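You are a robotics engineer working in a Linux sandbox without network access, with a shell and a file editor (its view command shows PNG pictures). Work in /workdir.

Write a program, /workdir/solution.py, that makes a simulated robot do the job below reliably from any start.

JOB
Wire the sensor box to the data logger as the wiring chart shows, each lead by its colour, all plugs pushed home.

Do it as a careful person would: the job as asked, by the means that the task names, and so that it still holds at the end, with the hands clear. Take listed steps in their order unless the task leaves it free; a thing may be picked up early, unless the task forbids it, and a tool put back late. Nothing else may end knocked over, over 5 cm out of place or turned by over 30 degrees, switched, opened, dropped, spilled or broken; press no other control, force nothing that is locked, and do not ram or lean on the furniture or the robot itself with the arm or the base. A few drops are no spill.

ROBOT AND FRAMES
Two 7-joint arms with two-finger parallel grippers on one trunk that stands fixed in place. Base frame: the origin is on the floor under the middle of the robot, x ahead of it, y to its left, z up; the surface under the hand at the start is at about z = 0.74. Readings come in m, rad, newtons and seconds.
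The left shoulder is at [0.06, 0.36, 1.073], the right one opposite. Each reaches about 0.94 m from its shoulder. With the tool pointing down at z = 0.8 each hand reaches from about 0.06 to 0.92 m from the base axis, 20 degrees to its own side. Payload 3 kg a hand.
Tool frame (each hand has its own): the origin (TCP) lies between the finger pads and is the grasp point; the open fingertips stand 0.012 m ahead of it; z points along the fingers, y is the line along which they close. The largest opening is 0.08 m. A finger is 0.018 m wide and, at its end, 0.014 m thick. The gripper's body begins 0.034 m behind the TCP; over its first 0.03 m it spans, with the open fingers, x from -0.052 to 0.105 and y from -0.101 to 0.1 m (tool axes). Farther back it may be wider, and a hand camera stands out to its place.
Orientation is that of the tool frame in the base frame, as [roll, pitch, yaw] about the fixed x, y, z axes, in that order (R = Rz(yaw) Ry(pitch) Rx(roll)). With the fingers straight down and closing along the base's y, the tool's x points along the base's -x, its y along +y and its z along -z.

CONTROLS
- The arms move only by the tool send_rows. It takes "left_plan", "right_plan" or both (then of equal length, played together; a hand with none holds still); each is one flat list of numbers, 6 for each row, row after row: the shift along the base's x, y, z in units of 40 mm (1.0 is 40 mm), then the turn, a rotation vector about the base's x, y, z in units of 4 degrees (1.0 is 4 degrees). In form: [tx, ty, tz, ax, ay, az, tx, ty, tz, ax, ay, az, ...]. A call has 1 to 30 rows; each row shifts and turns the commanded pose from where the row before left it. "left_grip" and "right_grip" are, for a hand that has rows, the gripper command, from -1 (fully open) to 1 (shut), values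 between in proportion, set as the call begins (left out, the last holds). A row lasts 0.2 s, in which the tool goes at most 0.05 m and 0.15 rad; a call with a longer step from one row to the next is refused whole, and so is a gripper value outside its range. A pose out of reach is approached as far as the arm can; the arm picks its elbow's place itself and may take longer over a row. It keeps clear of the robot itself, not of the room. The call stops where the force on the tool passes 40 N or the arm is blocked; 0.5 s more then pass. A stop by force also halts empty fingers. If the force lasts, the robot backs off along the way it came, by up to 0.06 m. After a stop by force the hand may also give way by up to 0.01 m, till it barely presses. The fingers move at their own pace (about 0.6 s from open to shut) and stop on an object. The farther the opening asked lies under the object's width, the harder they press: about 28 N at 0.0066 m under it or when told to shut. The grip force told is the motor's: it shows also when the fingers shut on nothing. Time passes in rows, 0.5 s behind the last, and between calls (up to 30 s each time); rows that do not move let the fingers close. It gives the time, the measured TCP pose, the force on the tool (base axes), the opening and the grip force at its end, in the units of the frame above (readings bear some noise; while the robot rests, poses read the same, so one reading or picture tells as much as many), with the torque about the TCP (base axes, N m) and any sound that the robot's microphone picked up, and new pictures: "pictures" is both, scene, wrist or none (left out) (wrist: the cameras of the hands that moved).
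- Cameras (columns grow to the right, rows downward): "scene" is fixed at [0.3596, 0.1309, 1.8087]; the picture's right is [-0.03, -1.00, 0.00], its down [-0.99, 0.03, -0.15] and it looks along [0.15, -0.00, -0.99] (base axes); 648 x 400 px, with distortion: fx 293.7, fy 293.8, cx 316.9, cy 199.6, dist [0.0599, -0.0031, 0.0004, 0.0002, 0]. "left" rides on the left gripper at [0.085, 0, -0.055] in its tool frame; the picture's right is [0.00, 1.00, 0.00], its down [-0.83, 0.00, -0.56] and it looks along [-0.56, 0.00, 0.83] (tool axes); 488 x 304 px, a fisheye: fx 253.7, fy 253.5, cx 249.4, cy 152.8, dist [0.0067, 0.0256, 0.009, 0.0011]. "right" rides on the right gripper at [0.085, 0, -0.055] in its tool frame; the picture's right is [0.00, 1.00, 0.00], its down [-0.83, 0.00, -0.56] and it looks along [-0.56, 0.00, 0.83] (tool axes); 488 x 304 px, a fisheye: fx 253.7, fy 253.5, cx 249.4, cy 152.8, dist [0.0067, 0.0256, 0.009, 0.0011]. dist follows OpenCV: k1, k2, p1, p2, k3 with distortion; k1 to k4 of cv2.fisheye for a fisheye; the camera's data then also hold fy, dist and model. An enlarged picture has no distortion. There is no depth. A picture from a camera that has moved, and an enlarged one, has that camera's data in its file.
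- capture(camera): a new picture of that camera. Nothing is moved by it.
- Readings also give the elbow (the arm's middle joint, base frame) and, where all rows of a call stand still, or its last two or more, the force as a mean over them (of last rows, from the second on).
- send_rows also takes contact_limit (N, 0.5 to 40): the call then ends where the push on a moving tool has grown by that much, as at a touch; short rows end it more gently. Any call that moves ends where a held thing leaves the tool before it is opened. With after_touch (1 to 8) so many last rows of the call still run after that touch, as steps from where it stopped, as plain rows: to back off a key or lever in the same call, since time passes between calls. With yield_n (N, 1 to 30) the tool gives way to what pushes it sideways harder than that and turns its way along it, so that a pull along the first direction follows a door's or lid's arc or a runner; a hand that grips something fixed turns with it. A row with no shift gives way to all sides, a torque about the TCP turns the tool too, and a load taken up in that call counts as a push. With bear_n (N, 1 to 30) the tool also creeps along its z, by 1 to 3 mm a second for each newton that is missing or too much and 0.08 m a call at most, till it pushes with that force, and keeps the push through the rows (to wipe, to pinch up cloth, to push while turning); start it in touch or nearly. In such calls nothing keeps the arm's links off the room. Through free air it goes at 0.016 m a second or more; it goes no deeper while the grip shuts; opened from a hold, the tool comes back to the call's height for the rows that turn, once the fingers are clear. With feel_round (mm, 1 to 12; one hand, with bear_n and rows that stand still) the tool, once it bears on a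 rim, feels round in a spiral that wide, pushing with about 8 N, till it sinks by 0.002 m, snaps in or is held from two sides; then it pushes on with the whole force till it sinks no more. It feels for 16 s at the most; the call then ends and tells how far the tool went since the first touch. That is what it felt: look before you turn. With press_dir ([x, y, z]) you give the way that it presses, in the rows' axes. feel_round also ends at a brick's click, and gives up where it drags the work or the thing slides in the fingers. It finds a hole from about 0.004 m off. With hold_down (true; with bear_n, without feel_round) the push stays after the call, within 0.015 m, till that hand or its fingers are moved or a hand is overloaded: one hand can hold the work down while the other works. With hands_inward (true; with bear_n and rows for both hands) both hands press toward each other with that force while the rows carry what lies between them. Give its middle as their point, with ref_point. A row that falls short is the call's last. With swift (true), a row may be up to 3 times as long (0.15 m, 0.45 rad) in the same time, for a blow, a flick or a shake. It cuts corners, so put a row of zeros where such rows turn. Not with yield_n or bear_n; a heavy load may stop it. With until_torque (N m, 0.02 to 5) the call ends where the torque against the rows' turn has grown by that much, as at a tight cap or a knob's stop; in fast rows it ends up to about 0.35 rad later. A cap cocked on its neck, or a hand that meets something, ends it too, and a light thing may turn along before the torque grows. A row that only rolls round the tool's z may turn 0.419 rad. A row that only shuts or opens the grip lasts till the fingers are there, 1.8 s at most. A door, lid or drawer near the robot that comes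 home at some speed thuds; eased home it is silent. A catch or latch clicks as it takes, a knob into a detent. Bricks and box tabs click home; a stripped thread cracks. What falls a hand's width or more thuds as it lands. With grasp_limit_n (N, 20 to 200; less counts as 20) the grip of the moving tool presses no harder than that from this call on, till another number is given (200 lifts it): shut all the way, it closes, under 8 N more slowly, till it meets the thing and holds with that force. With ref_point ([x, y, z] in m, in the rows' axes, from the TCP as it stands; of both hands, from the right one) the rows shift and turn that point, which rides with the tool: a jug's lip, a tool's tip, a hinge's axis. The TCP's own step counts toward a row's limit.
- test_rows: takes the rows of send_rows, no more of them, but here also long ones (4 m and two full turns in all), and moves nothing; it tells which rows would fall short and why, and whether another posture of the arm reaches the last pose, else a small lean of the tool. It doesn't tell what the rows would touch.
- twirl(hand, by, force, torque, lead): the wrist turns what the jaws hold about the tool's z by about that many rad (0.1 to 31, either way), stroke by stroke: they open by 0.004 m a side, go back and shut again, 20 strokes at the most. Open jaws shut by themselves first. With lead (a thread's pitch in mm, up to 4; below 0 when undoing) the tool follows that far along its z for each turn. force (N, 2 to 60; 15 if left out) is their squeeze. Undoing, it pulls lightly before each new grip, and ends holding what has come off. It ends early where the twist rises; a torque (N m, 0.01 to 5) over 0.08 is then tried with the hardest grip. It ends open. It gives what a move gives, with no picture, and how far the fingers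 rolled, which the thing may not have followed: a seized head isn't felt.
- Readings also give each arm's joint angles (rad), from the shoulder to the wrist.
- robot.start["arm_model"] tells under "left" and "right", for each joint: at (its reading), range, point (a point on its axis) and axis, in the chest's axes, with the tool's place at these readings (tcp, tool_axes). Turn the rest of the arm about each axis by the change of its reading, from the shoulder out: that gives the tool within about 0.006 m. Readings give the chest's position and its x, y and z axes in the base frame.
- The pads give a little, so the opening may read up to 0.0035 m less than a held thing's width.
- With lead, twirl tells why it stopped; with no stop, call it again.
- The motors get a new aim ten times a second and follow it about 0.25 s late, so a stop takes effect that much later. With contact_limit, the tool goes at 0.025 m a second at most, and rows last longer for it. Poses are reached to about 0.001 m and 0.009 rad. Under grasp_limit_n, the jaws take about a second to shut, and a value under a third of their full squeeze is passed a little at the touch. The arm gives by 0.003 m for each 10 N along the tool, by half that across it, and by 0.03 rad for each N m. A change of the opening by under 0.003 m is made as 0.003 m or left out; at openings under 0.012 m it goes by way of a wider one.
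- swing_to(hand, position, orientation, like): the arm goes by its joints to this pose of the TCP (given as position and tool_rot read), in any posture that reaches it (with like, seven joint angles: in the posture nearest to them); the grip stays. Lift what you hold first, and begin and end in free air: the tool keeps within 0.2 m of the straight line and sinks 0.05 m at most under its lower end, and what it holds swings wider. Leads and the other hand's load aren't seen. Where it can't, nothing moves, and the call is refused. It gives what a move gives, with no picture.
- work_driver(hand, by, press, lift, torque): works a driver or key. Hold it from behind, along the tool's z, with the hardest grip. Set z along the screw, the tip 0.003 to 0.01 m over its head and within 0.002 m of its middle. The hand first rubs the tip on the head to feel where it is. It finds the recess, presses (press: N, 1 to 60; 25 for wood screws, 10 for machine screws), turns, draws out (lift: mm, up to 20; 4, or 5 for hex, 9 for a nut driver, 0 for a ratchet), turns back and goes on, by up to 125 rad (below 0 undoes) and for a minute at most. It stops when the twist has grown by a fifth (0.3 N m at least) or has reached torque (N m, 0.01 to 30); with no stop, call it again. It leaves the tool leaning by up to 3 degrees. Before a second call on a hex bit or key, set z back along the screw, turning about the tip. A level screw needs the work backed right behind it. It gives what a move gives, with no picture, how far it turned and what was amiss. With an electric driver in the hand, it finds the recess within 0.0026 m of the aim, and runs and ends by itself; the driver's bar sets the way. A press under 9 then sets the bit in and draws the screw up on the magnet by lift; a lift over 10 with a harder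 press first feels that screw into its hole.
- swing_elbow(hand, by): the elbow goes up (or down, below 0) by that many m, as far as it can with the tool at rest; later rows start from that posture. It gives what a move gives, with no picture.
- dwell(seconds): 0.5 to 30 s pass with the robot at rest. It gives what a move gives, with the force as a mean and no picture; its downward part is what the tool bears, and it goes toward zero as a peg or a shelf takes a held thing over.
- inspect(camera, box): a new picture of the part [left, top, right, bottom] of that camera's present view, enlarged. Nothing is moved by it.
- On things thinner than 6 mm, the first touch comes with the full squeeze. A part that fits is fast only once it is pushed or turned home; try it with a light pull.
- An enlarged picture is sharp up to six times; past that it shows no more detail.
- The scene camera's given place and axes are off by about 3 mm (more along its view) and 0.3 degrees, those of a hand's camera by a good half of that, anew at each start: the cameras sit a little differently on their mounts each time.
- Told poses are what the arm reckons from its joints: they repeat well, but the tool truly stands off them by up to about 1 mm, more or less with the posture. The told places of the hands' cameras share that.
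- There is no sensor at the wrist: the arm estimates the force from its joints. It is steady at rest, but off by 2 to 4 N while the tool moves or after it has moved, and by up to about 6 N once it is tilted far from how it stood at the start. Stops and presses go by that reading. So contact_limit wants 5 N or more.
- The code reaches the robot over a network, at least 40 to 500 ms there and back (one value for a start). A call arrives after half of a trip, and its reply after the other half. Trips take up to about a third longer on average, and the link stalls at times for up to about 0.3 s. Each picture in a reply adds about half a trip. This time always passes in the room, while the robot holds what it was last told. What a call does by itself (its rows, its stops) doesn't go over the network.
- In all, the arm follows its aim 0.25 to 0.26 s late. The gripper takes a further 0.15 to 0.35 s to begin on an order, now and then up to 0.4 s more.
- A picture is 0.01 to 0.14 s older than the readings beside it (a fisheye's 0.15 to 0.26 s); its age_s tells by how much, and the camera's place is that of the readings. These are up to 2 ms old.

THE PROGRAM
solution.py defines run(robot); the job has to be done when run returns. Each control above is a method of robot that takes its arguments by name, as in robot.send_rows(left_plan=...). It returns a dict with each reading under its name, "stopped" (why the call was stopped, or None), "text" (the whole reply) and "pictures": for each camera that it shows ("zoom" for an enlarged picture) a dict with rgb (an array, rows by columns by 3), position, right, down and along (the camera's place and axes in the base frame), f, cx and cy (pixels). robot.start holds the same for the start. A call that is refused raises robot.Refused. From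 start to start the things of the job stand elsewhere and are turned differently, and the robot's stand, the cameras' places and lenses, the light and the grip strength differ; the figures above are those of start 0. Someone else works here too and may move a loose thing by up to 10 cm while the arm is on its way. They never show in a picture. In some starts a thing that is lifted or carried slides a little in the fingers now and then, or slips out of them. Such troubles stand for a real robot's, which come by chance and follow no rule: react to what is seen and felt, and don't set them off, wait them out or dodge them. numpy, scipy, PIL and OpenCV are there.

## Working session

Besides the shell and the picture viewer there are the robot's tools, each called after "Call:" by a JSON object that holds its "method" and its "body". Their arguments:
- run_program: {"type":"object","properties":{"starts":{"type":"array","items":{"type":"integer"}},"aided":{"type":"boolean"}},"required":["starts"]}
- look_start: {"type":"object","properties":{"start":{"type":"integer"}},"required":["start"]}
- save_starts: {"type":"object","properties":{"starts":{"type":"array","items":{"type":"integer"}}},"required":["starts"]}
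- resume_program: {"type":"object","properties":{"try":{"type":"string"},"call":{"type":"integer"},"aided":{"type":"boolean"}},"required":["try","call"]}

Start 0 reads:
clock: 0.0
left_position: [0.5663, 0.3803, 1.0363]
left_tool_rot: [3.141, 0.002, -3.14]
left_ft_force: [0.0, 0.0, 0.0]
left_wrist_torque: [0.0, 0.0, 0.0]
left_gripper_width: 0.0802
left_grasp_force: 0.0
left_joint angles: [-0.061, -0.082, 0.021, 2.26, 0.002, 0.962, -0.042]
left_elbow: [0.116, 0.362, 1.3949]
right_position: [0.6467, -0.1586, 1.0718]
right_tool_rot: [-3.141, -0.002, -3.14]
right_ft_force: [0.0, 0.0, 0.0]
right_wrist_torque: [0.0, 0.0, 0.0]
right_gripper_width: 0.0802
right_grasp_force: 0.1
right_joint angles: [0.265, 0.218, 0.07, 1.782, -0.016, 1.143, 0.34]
right_elbow: [0.2022, -0.3151, 1.3639]
chest position: [-0.0001, 0.0, 1.0731]
chest axes: [[1.0, 0.0004, 0.0], [-0.0004, 1.0, 0.0], [0.0, 0.0, 1.0]]
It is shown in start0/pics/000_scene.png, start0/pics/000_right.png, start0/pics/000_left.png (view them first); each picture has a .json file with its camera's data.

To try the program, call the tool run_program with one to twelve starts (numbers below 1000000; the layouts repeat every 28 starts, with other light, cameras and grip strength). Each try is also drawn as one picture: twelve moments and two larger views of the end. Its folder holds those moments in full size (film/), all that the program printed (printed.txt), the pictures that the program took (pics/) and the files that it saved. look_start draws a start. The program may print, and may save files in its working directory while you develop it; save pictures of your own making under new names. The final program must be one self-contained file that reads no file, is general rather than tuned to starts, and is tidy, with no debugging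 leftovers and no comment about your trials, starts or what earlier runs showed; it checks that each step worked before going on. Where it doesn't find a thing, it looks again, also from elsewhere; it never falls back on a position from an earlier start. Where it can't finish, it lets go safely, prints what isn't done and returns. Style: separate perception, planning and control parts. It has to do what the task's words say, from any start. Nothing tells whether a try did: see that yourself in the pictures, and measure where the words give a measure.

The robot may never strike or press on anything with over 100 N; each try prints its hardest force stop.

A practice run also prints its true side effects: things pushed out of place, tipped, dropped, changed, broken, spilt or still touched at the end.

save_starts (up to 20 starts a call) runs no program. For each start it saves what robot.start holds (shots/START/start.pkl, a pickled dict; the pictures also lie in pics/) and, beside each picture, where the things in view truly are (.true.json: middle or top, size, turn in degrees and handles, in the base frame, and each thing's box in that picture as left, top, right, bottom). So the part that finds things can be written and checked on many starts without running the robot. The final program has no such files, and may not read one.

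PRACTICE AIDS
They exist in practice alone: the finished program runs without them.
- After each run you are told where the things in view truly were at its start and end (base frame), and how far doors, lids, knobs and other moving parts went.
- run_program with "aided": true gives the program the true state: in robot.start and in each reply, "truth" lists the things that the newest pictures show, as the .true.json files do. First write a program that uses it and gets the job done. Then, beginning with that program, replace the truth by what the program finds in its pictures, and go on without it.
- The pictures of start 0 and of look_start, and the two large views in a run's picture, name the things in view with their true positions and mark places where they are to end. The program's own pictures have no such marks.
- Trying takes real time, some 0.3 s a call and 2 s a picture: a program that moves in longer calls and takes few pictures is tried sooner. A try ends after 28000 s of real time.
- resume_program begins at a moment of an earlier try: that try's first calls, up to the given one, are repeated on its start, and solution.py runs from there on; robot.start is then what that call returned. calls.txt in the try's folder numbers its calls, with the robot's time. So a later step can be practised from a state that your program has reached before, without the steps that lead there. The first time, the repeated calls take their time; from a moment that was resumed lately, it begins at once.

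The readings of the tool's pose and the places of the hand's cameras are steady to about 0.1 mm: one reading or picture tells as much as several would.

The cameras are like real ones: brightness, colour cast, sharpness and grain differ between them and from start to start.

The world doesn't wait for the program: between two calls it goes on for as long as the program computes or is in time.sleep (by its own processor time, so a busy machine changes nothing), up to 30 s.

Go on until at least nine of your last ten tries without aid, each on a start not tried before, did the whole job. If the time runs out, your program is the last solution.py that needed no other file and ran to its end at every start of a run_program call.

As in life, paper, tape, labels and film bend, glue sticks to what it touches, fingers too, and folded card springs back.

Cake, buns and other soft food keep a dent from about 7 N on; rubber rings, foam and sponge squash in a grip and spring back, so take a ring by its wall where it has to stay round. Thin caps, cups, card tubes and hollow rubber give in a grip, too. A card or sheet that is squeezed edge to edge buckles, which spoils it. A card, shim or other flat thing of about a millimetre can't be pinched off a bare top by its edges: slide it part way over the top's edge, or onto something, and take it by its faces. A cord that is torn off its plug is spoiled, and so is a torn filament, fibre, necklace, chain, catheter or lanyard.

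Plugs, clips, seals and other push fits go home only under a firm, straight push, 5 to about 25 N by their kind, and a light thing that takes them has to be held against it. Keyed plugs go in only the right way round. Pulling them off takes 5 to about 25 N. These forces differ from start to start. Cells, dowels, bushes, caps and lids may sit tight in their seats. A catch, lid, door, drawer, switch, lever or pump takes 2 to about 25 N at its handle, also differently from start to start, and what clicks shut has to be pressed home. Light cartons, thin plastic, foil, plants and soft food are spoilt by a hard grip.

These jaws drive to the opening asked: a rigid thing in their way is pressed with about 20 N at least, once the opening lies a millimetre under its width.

```bash
cd /workdir; ls -laR . | head -50; cat start0/pics/*.json; nproc; free -g; python3 -V
```

```text
.:
total 16
drwxr-xr-x  4 agent agent 4096 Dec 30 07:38 .
drwxr-xr-x 22 root  root  4096 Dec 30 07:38 ..
drwxr-xr-x  2 agent agent 4096 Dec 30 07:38 pics
drwxr-xr-x  3 agent agent 4096 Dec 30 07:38 start0

./pics:
total 8
drwxr-xr-x 2 agent agent 4096 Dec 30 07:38 .
drwxr-xr-x 4 agent agent 4096 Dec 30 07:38 ..

./start0:
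total 12
drwxr-xr-x 3 agent agent 4096 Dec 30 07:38 .
drwxr-xr-x 4 agent agent 4096 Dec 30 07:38 ..
drwxr-xr-x 2 agent agent 4096 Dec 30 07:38 pics

./start0/pics:
total 844
drwxr-xr-x 2 agent agent   4096 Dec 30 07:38 .
drwxr-xr-x 3 agent agent   4096 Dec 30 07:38 ..
-rw-r--r-- 1 agent agent    265 Jan  1  1970 000_left.json
-rw-r--r-- 1 agent agent 241054 Jan  1  1970 000_left.png
-rw-r--r-- 1 agent agent    267 Jan  1  1970 000_right.json
-rw-r--r-- 1 agent agent 222123 Jan  1  1970 000_right.png
-rw-r--r-- 1 agent agent    276 Jan  1  1970 000_scene.json
-rw-r--r-- 1 agent agent 374720 Jan  1  1970 000_scene.png
{"position": [0.481, 0.3805, 1.0917], "right": [0.0, 1.0, 0.0004], "down": [0.8267, -0.0003, 0.5626], "along": [0.5626, 0.0004, -0.8267], "f": 253.7, "cx": 249.4, "cy": 152.8, "fy": 253.5, "dist": [0.0067, 0.0256, 0.009, 0.0011], "model": "fisheye", "age_s": 0.249}{"position": [0.5608, -0.1593, 1.1272], "right": [0.0, 1.0, 0.0009], "down": [0.8278, -0.0005, 0.5611], "along": [0.5611, 0.0007, -0.8278], "f": 253.7, "cx": 249.4, "cy": 152.8, "fy": 253.5, "dist": [0.0067, 0.0256, 0.009, 0.0011], "model": "fisheye", "age_s": 0.179}{"position": [0.3596, 0.1309, 1.8087], "right": [-0.0264, -0.9997, 0.0], "down": [-0.9877, 0.0261, -0.1544], "along": [0.1544, -0.0041, -0.988], "f": 293.7, "cx": 316.9, "cy": 199.6, "fy": 293.8, "dist": [0.0599, -0.0031, 0.0004, 0.0002, 0], "model": "radial", "age_s": 0.034}2
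               total        used        free      shared  buff/cache   available
Mem:               3           0           3           0           0           3
Swap:              0           0           0
Python 3.13.15
```

View /workdir/start0/pics/000_scene.png

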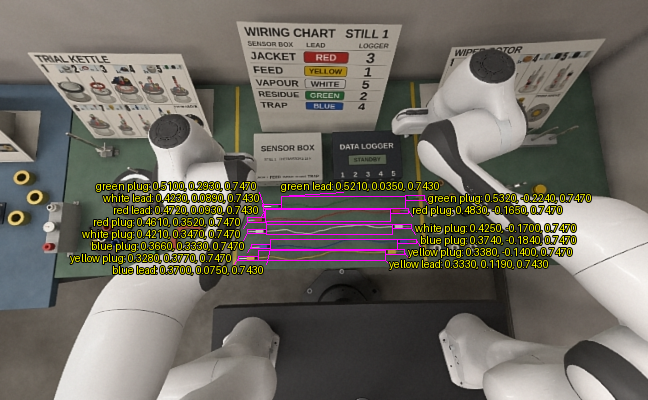

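View /workdir/start0/pics/000_right.png

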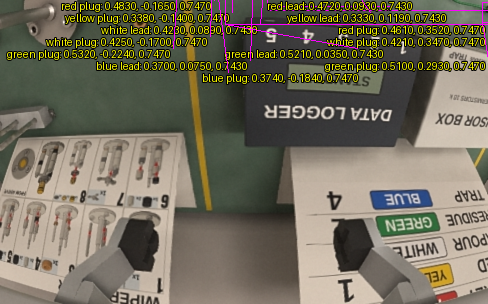

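View /workdir/start0/pics/000_left.png

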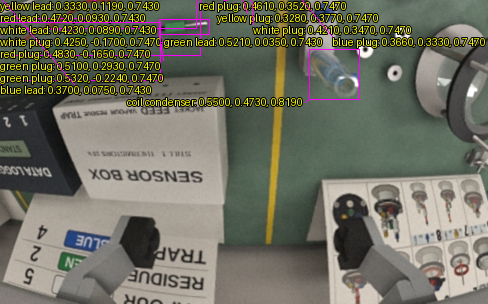

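Call:
{"method": "save_starts", "body": {"starts": [0,1,2,3,4,5,6,7,8,9,10,11,12,13,14,15,16,17,18,19]}}

```text
shots/0: start.pkl, pics/000_scene.true.json, pics/000_right.true.json, pics/000_left.true.json
shots/1: start.pkl, pics/000_scene.true.json, pics/000_right.true.json, pics/000_left.true.json
shots/2: start.pkl, pics/000_scene.true.json, pics/000_right.true.json, pics/000_left.true.json
shots/3: start.pkl, pics/000_scene.true.json, pics/000_right.true.json, pics/000_left.true.json
shots/4: start.pkl, pics/000_scene.true.json, pics/000_right.true.json, pics/000_left.true.json
shots/5: start.pkl, pics/000_scene.true.json, pics/000_right.true.json, pics/000_left.true.json
shots/6: start.pkl, pics/000_scene.true.json, pics/000_right.true.json, pics/000_left.true.json
shots/7: start.pkl, pics/000_scene.true.json, pics/000_right.true.json, pics/000_left.true.json
shots/8: start.pkl, pics/000_scene.true.json, pics/000_right.true.json, pics/000_left.true.json
shots/9: start.pkl, pics/000_scene.true.json, pics/000_right.true.json, pics/000_left.true.json
shots/10: start.pkl, pics/000_scene.true.json, pics/000_right.true.json, pics/000_left.true.json
shots/11: start.pkl, pics/000_scene.true.json, pics/000_right.true.json, pics/000_left.true.json
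shots/12: start.pkl, pics/000_scene.true.json, pics/000_right.true.json, pics/000_left.true.json
shots/13: start.pkl, pics/000_scene.true.json, pics/000_right.true.json, pics/000_left.true.json
shots/14: start.pkl, pics/000_scene.true.json, pics/000_right.true.json, pics/000_left.true.json
shots/15: start.pkl, pics/000_scene.true.json, pics/000_right.true.json, pics/000_left.true.json
shots/16: start.pkl, pics/000_scene.true.json, pics/000_right.true.json, pics/000_left.true.json
shots/17: start.pkl, pics/000_scene.true.json, pics/000_right.true.json, pics/000_left.true.json
shots/18: start.pkl, pics/000_scene.true.json, pics/000_right.true.json, pics/000_left.true.json
shots/19: start.pkl, pics/000_scene.true.json, pics/000_right.true.json, pics/000_left.true.json
```

Call:
{"method": "look_start", "body": {"start": 1}}

```text
clock: 0.0
left_position: [0.6293, 0.2908, 1.0182]
left_tool_rot: [3.141, 0.0, 3.141]
left_ft_force: [0.0, 0.0, 0.0]
left_wrist_torque: [0.0, 0.0, 0.0]
left_gripper_width: 0.08
left_grasp_force: 0.1
left_joint angles: [0.103, 0.129, 0.019, 2.047, -0.003, 0.965, 0.122]
left_elbow: [0.182, 0.3458, 1.3759]
right_position: [0.5759, -0.1294, 1.0628]
right_tool_rot: [3.142, 0.0, 3.141]
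right_ft_force: [0.0, 0.0, 0.0]
right_wrist_torque: [0.0, 0.0, 0.0]
right_gripper_width: 0.08
right_grasp_force: 0.1
right_joint angles: [0.342, 0.059, 0.08, 2.016, -0.005, 1.066, 0.426]
right_elbow: [0.1529, -0.3199, 1.384]
chest position: [-0.0001, 0.0001, 1.0731]
chest axes: [[1.0, 0.0004, 0.0], [-0.0004, 1.0, 0.0], [0.0, 0.0, 1.0]]
pictures: runs/002_start1/pics/000_scene.png, runs/002_start1/pics/000_right.png, runs/002_start1/pics/000_left.png
```

```bash
cd /workdir; ls -R shots/0; cat shots/0/pics/000_scene.true.json; python3 -c "
import pickle
s=pickle.load(open('shots/0/start.pkl','rb'))
for k,v in s.items():
    if k=='pictures':
        for c,p in v.items(): print(c,{a:(b if a!='rgb' else b.shape) for a,b in p.items()})
    else: print(k,repr(v))
"; pip list 2>/dev/null; fc-list | head -30
```

```text
shots/0:
pics
start.pkl

shots/0/pics:
000_left.json
000_left.png
000_left.true.json
000_right.json
000_right.png
000_right.true.json
000_scene.json
000_scene.png
000_scene.true.json
{"time_s": 0.0, "things": [{"name": "red lead", "centre": [0.472, 0.093, 0.743], "corners": [[0.462, 0.32, 0.747], [0.481, -0.134, 0.747], [0.481, -0.134, 0.747], [0.462, 0.32, 0.747]], "top_z": 0.747, "box": [265, 209, 390, 221]}, {"name": "red plug", "centre": [0.461, 0.352, 0.747], "size": [0.014, 0.014, 0.067], "yaw": -91.0, "tilt": 90, "foot_top_z": [0.74, 0.754], "box": [247, 217, 265, 222]}, {"name": "red plug", "centre": [0.483, -0.165, 0.747], "size": [0.014, 0.014, 0.067], "yaw": -84.0, "tilt": 90, "foot_top_z": [0.74, 0.754], "box": [390, 208, 408, 213]}, {"name": "yellow lead", "centre": [0.333, 0.119, 0.743], "corners": [[0.328, 0.346, 0.747], [0.337, -0.108, 0.747], [0.337, -0.108, 0.747], [0.328, 0.346, 0.747]], "top_z": 0.747, "box": [258, 250, 385, 260]}, {"name":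 "yellow plug", "centre": [0.328, 0.377, 0.747], "size": [0.014, 0.014, 0.067], "yaw": -90.0, "tilt": 90, "foot_top_z": [0.74, 0.754], "box": [238, 256, 258, 260]}, {"name": "yellow plug", "centre": [0.338, -0.14, 0.747], "size": [0.014, 0.014, 0.067], "yaw": -85.0, "tilt": 90, "foot_top_z": [0.74, 0.754], "box": [385, 249, 404, 254]}, {"name": "white lead", "centre": [0.423, 0.089, 0.743], "corners": [[0.421, 0.316, 0.747], [0.425, -0.138, 0.747], [0.425, -0.138, 0.747], [0.421, 0.316, 0.747]], "top_z": 0.747, "box": [266, 224, 392, 234]}, {"name": "white plug", "centre": [0.421, 0.347, 0.747], "size": [0.014, 0.014, 0.067], "yaw": -70.0, "tilt": 90, "foot_top_z": [0.74, 0.754], "box": [247, 229, 266, 233]}, {"name": "white plug", "centre": [0.425, -0.17, 0.747], "size": [0.014, 0.014, 0.067], "yaw": -86.0, "tilt": 90, "foot_top_z": [0.74, 0.754], "box": [392, 224, 411, 228]}, {"name": "green lead", "centre": [0.521, 0.035, 0.743], "corners": [[0.511, 0.262, 0.747], [0.53, -0.192, 0.747], [0.53, -0.192, 0.747], [0.511, 0.262, 0.747]], "top_z": 0.747, "box": [281, 196, 405, 208]}, {"name": "green plug", "centre": [0.51, 0.293, 0.747], "size": [0.014, 0.014, 0.067], "yaw": -74.0, "tilt": 90, "foot_top_z": [0.74, 0.754], "box": [263, 204, 281, 208]}, {"name": "green plug", "centre": [0.532, -0.224, 0.747], "size": [0.014, 0.014, 0.067], "yaw": -80.0, "tilt": 90, "foot_top_z": [0.74, 0.754], "box": [405, 195, 424, 200]}, {"name": "blue lead", "centre": [0.37, 0.075, 0.743], "corners": [[0.366, 0.302, 0.747], [0.373, -0.152, 0.747], [0.373, -0.152, 0.747], [0.366, 0.302, 0.747]], "top_z": 0.747, "box": [270, 239, 397, 249]}, {"name": "blue plug", "centre": [0.366, 0.333, 0.747], "size": [0.014, 0.014, 0.067], "yaw": -82.0, "tilt": 90, "foot_top_z": [0.74, 0.754], "box": [251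, 244, 270, 248]}, {"name": "blue plug", "centre": [0.374, -0.184, 0.747], "size": [0.014, 0.014, 0.067], "yaw": -83.0, "tilt": 90, "foot_top_z": [0.74, 0.754], "box": [397, 239, 416, 243]}, {"name": "coil condenser", "centre": [0.55, 0.473, 0.819], "size": [0.032, 0.039, 0.126], "yaw": -180.0, "tilt": 0, "foot_top_z": [0.756, 0.882]}]}stopped None
text 'clock: 0.0\nleft_position: [0.5663, 0.3803, 1.0363]\nleft_tool_rot: [3.141, 0.002, -3.14]\nleft_ft_force: [0.0, 0.0, 0.0]\nleft_wrist_torque: [0.0, 0.0, 0.0]\nleft_gripper_width: 0.0802\nleft_grasp_force: 0.0\nleft_joint angles: [-0.061, -0.082, 0.021, 2.26, 0.002, 0.962, -0.042]\nleft_elbow: [0.116, 0.362, 1.3949]\nright_position: [0.6467, -0.1586, 1.0718]\nright_tool_rot: [-3.141, -0.002, -3.14]\nright_ft_force: [0.0, 0.0, 0.0]\nright_wrist_torque: [0.0, 0.0, 0.0]\nright_gripper_width: 0.0802\nright_grasp_force: 0.1\nright_joint angles: [0.265, 0.218, 0.07, 1.782, -0.016, 1.143, 0.34]\nright_elbow: [0.2022, -0.3151, 1.3639]\nchest position: [-0.0001, 0.0, 1.0731]\nchest axes: [[1.0, 0.0004, 0.0], [-0.0004, 1.0, 0.0], [0.0, 0.0, 1.0]]'
clock 0.0
left_position [0.5663, 0.3803, 1.0363]
left_tool_rot [3.141, 0.002, -3.14]
left_ft_force [0.0, 0.0, 0.0]
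left_wrist_torque [0.0, 0.0, 0.0]
left_gripper_width 0.0802
left_grasp_force 0.0
left_joint angles [-0.061, -0.082, 0.021, 2.26, 0.002, 0.962, -0.042]
left_elbow [0.116, 0.362, 1.3949]
right_position [0.6467, -0.1586, 1.0718]
right_tool_rot [-3.141, -0.002, -3.14]
right_ft_force [0.0, 0.0, 0.0]
right_wrist_torque [0.0, 0.0, 0.0]
right_gripper_width 0.0802
right_grasp_force 0.1
right_joint angles [0.265, 0.218, 0.07, 1.782, -0.016, 1.143, 0.34]
right_elbow [0.2022, -0.3151, 1.3639]
chest position [-0.0001, 0.0, 1.0731]
chest axes [[1.0, 0.0004, 0.0], [-0.0004, 1.0, 0.0], [0.0, 0.0, 1.0]]
scene {'position': array([0.3596, 0.1309, 1.8087]), 'right': array([-0.0264, -0.9997,  0.    ]), 'down': array([-0.9877,  0.0261, -0.1544]), 'along': array([ 0.1544, -0.0041, -0.988 ]), 'f': 293.7, 'cx': 316.9, 'cy': 199.6, 'fy': 293.8, 'dist': array([ 0.0599, -0.0031,  0.0004,  0.0002,  0.    ]), 'model': 'radial', 'age_s': 0.034, 'rgb': (400, 648, 3)}
right {'position': array([ 0.5608, -0.1593,  1.1272]), 'right': array([0.e+00, 1.e+00, 9.e-04]), 'down': array([ 8.278e-01, -5.000e-04,  5.611e-01]), 'along': array([ 5.611e-01,  7.000e-04, -8.278e-01]), 'f': 253.7, 'cx': 249.4, 'cy': 152.8, 'fy': 253.5, 'dist': array([0.0067, 0.0256, 0.009 , 0.0011]), 'model': 'fisheye', 'age_s': 0.179, 'rgb': (304, 488, 3)}
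left {'position': array([0.481 , 0.3805, 1.0917]), 'right': array([0.e+00, 1.e+00, 4.e-04]), 'down': array([ 8.267e-01, -3.000e-04,  5.626e-01]), 'along': array([ 5.626e-01,  4.000e-04, -8.267e-01]), 'f': 253.7, 'cx': 249.4, 'cy': 152.8, 'fy': 253.5, 'dist': array([0.0067, 0.0256, 0.009 , 0.0011]), 'model': 'fisheye', 'age_s': 0.249, 'rgb': (304, 488, 3)}
arm_model {'left': {'at': [-0.06056, -0.08255, 0.02025, 2.26072, 0.00227, 0.96255, -0.04136], 'range': [[-2.86234, 2.86234], [-1.72788, 1.72788], [-2.86234, 2.86234], [0.10472, 3.03687], [-2.86234, 2.86234], [-0.57596, 3.12414], [-3.64774, 2.07694]], 'point': [[0.06, 0.36, 0.0], [0.06, 0.36, 0.0], [0.034, 0.3584, 0.3149], [0.1161, 0.3617, 0.3217], [0.4782, 0.3767, 0.1703], [0.4782, 0.3767, 0.1703], [0.5663, 0.3803, 0.0634]], 'axis': [[0.0, 0.0, -1.0], [-0.0606, 0.9982, 0.0], [0.0823, 0.005, -0.9966], [-0.0405, 0.9992, 0.0017], [-0.8205, -0.0342, 0.5707], [-0.0418, 0.9991, -0.0002], [-0.001, 0.0002, 1.0]], 'slides': [False, False, False, False, False, False, False], 'tcp': [0.5664, 0.3803, -0.0366], 'tool_axes': [[-1.0, -0.0005, -0.001], [-0.0005, 1.0, -0.0002], [0.001, -0.0002, -1.0]]}, 'right': {'at': [0.26564, 0.21886, 0.07016, 1.78128, -0.01641, 1.14284, 0.34034], 'range': [[-2.86234, 2.86234], [-1.72788, 1.72788], [-2.86234, 2.86234], [0.10472, 3.03687], [-2.86234, 2.86234], [-0.57596, 3.12414], [-3.64774, 2.07694]], 'point': [[0.06, -0.36, 0.0], [0.06, -0.36, 0.0], [0.1262, -0.342, 0.3085], [0.2022, -0.3153, 0.2906], [0.5641, -0.1883, 0.2059], [0.5641, -0.1883, 0.2059], [0.6469, -0.1588, 0.0989]], 'axis': [[0.0, 0.0, 1.0], [-0.2626, 0.9649, 0.0], [0.2096, 0.057, 0.9761], [-0.328, 0.9446, 0.0152], [0.857, 0.3043, -0.4158], [-0.3345, 0.9424, 0.0003], [-0.001, 0.0, -1.0]], 'slides': [False, False, False, False, False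, False, False], 'tcp': [0.6468, -0.1588, -0.0011], 'tool_axes': [[-1.0, -0.0007, 0.001], [-0.0007, 1.0, 0.0], [-0.001, 0.0, -1.0]]}}bash: fc-list: command not found
```

Call:
{"method": "save_starts", "body": {"starts": [20,21,22,23,24,25,26,27]}}

```text
shots/20: start.pkl, pics/000_scene.true.json, pics/000_right.true.json, pics/000_left.true.json
shots/21: start.pkl, pics/000_scene.true.json, pics/000_right.true.json, pics/000_left.true.json
shots/22: start.pkl, pics/000_scene.true.json, pics/000_right.true.json, pics/000_left.true.json
shots/23: start.pkl, pics/000_scene.true.json, pics/000_right.true.json, pics/000_left.true.json
shots/24: start.pkl, pics/000_scene.true.json, pics/000_right.true.json, pics/000_left.true.json
shots/25: start.pkl, pics/000_scene.true.json, pics/000_right.true.json, pics/000_left.true.json
shots/26: start.pkl, pics/000_scene.true.json, pics/000_right.true.json, pics/000_left.true.json
shots/27: start.pkl, pics/000_scene.true.json, pics/000_right.true.json, pics/000_left.true.json
```

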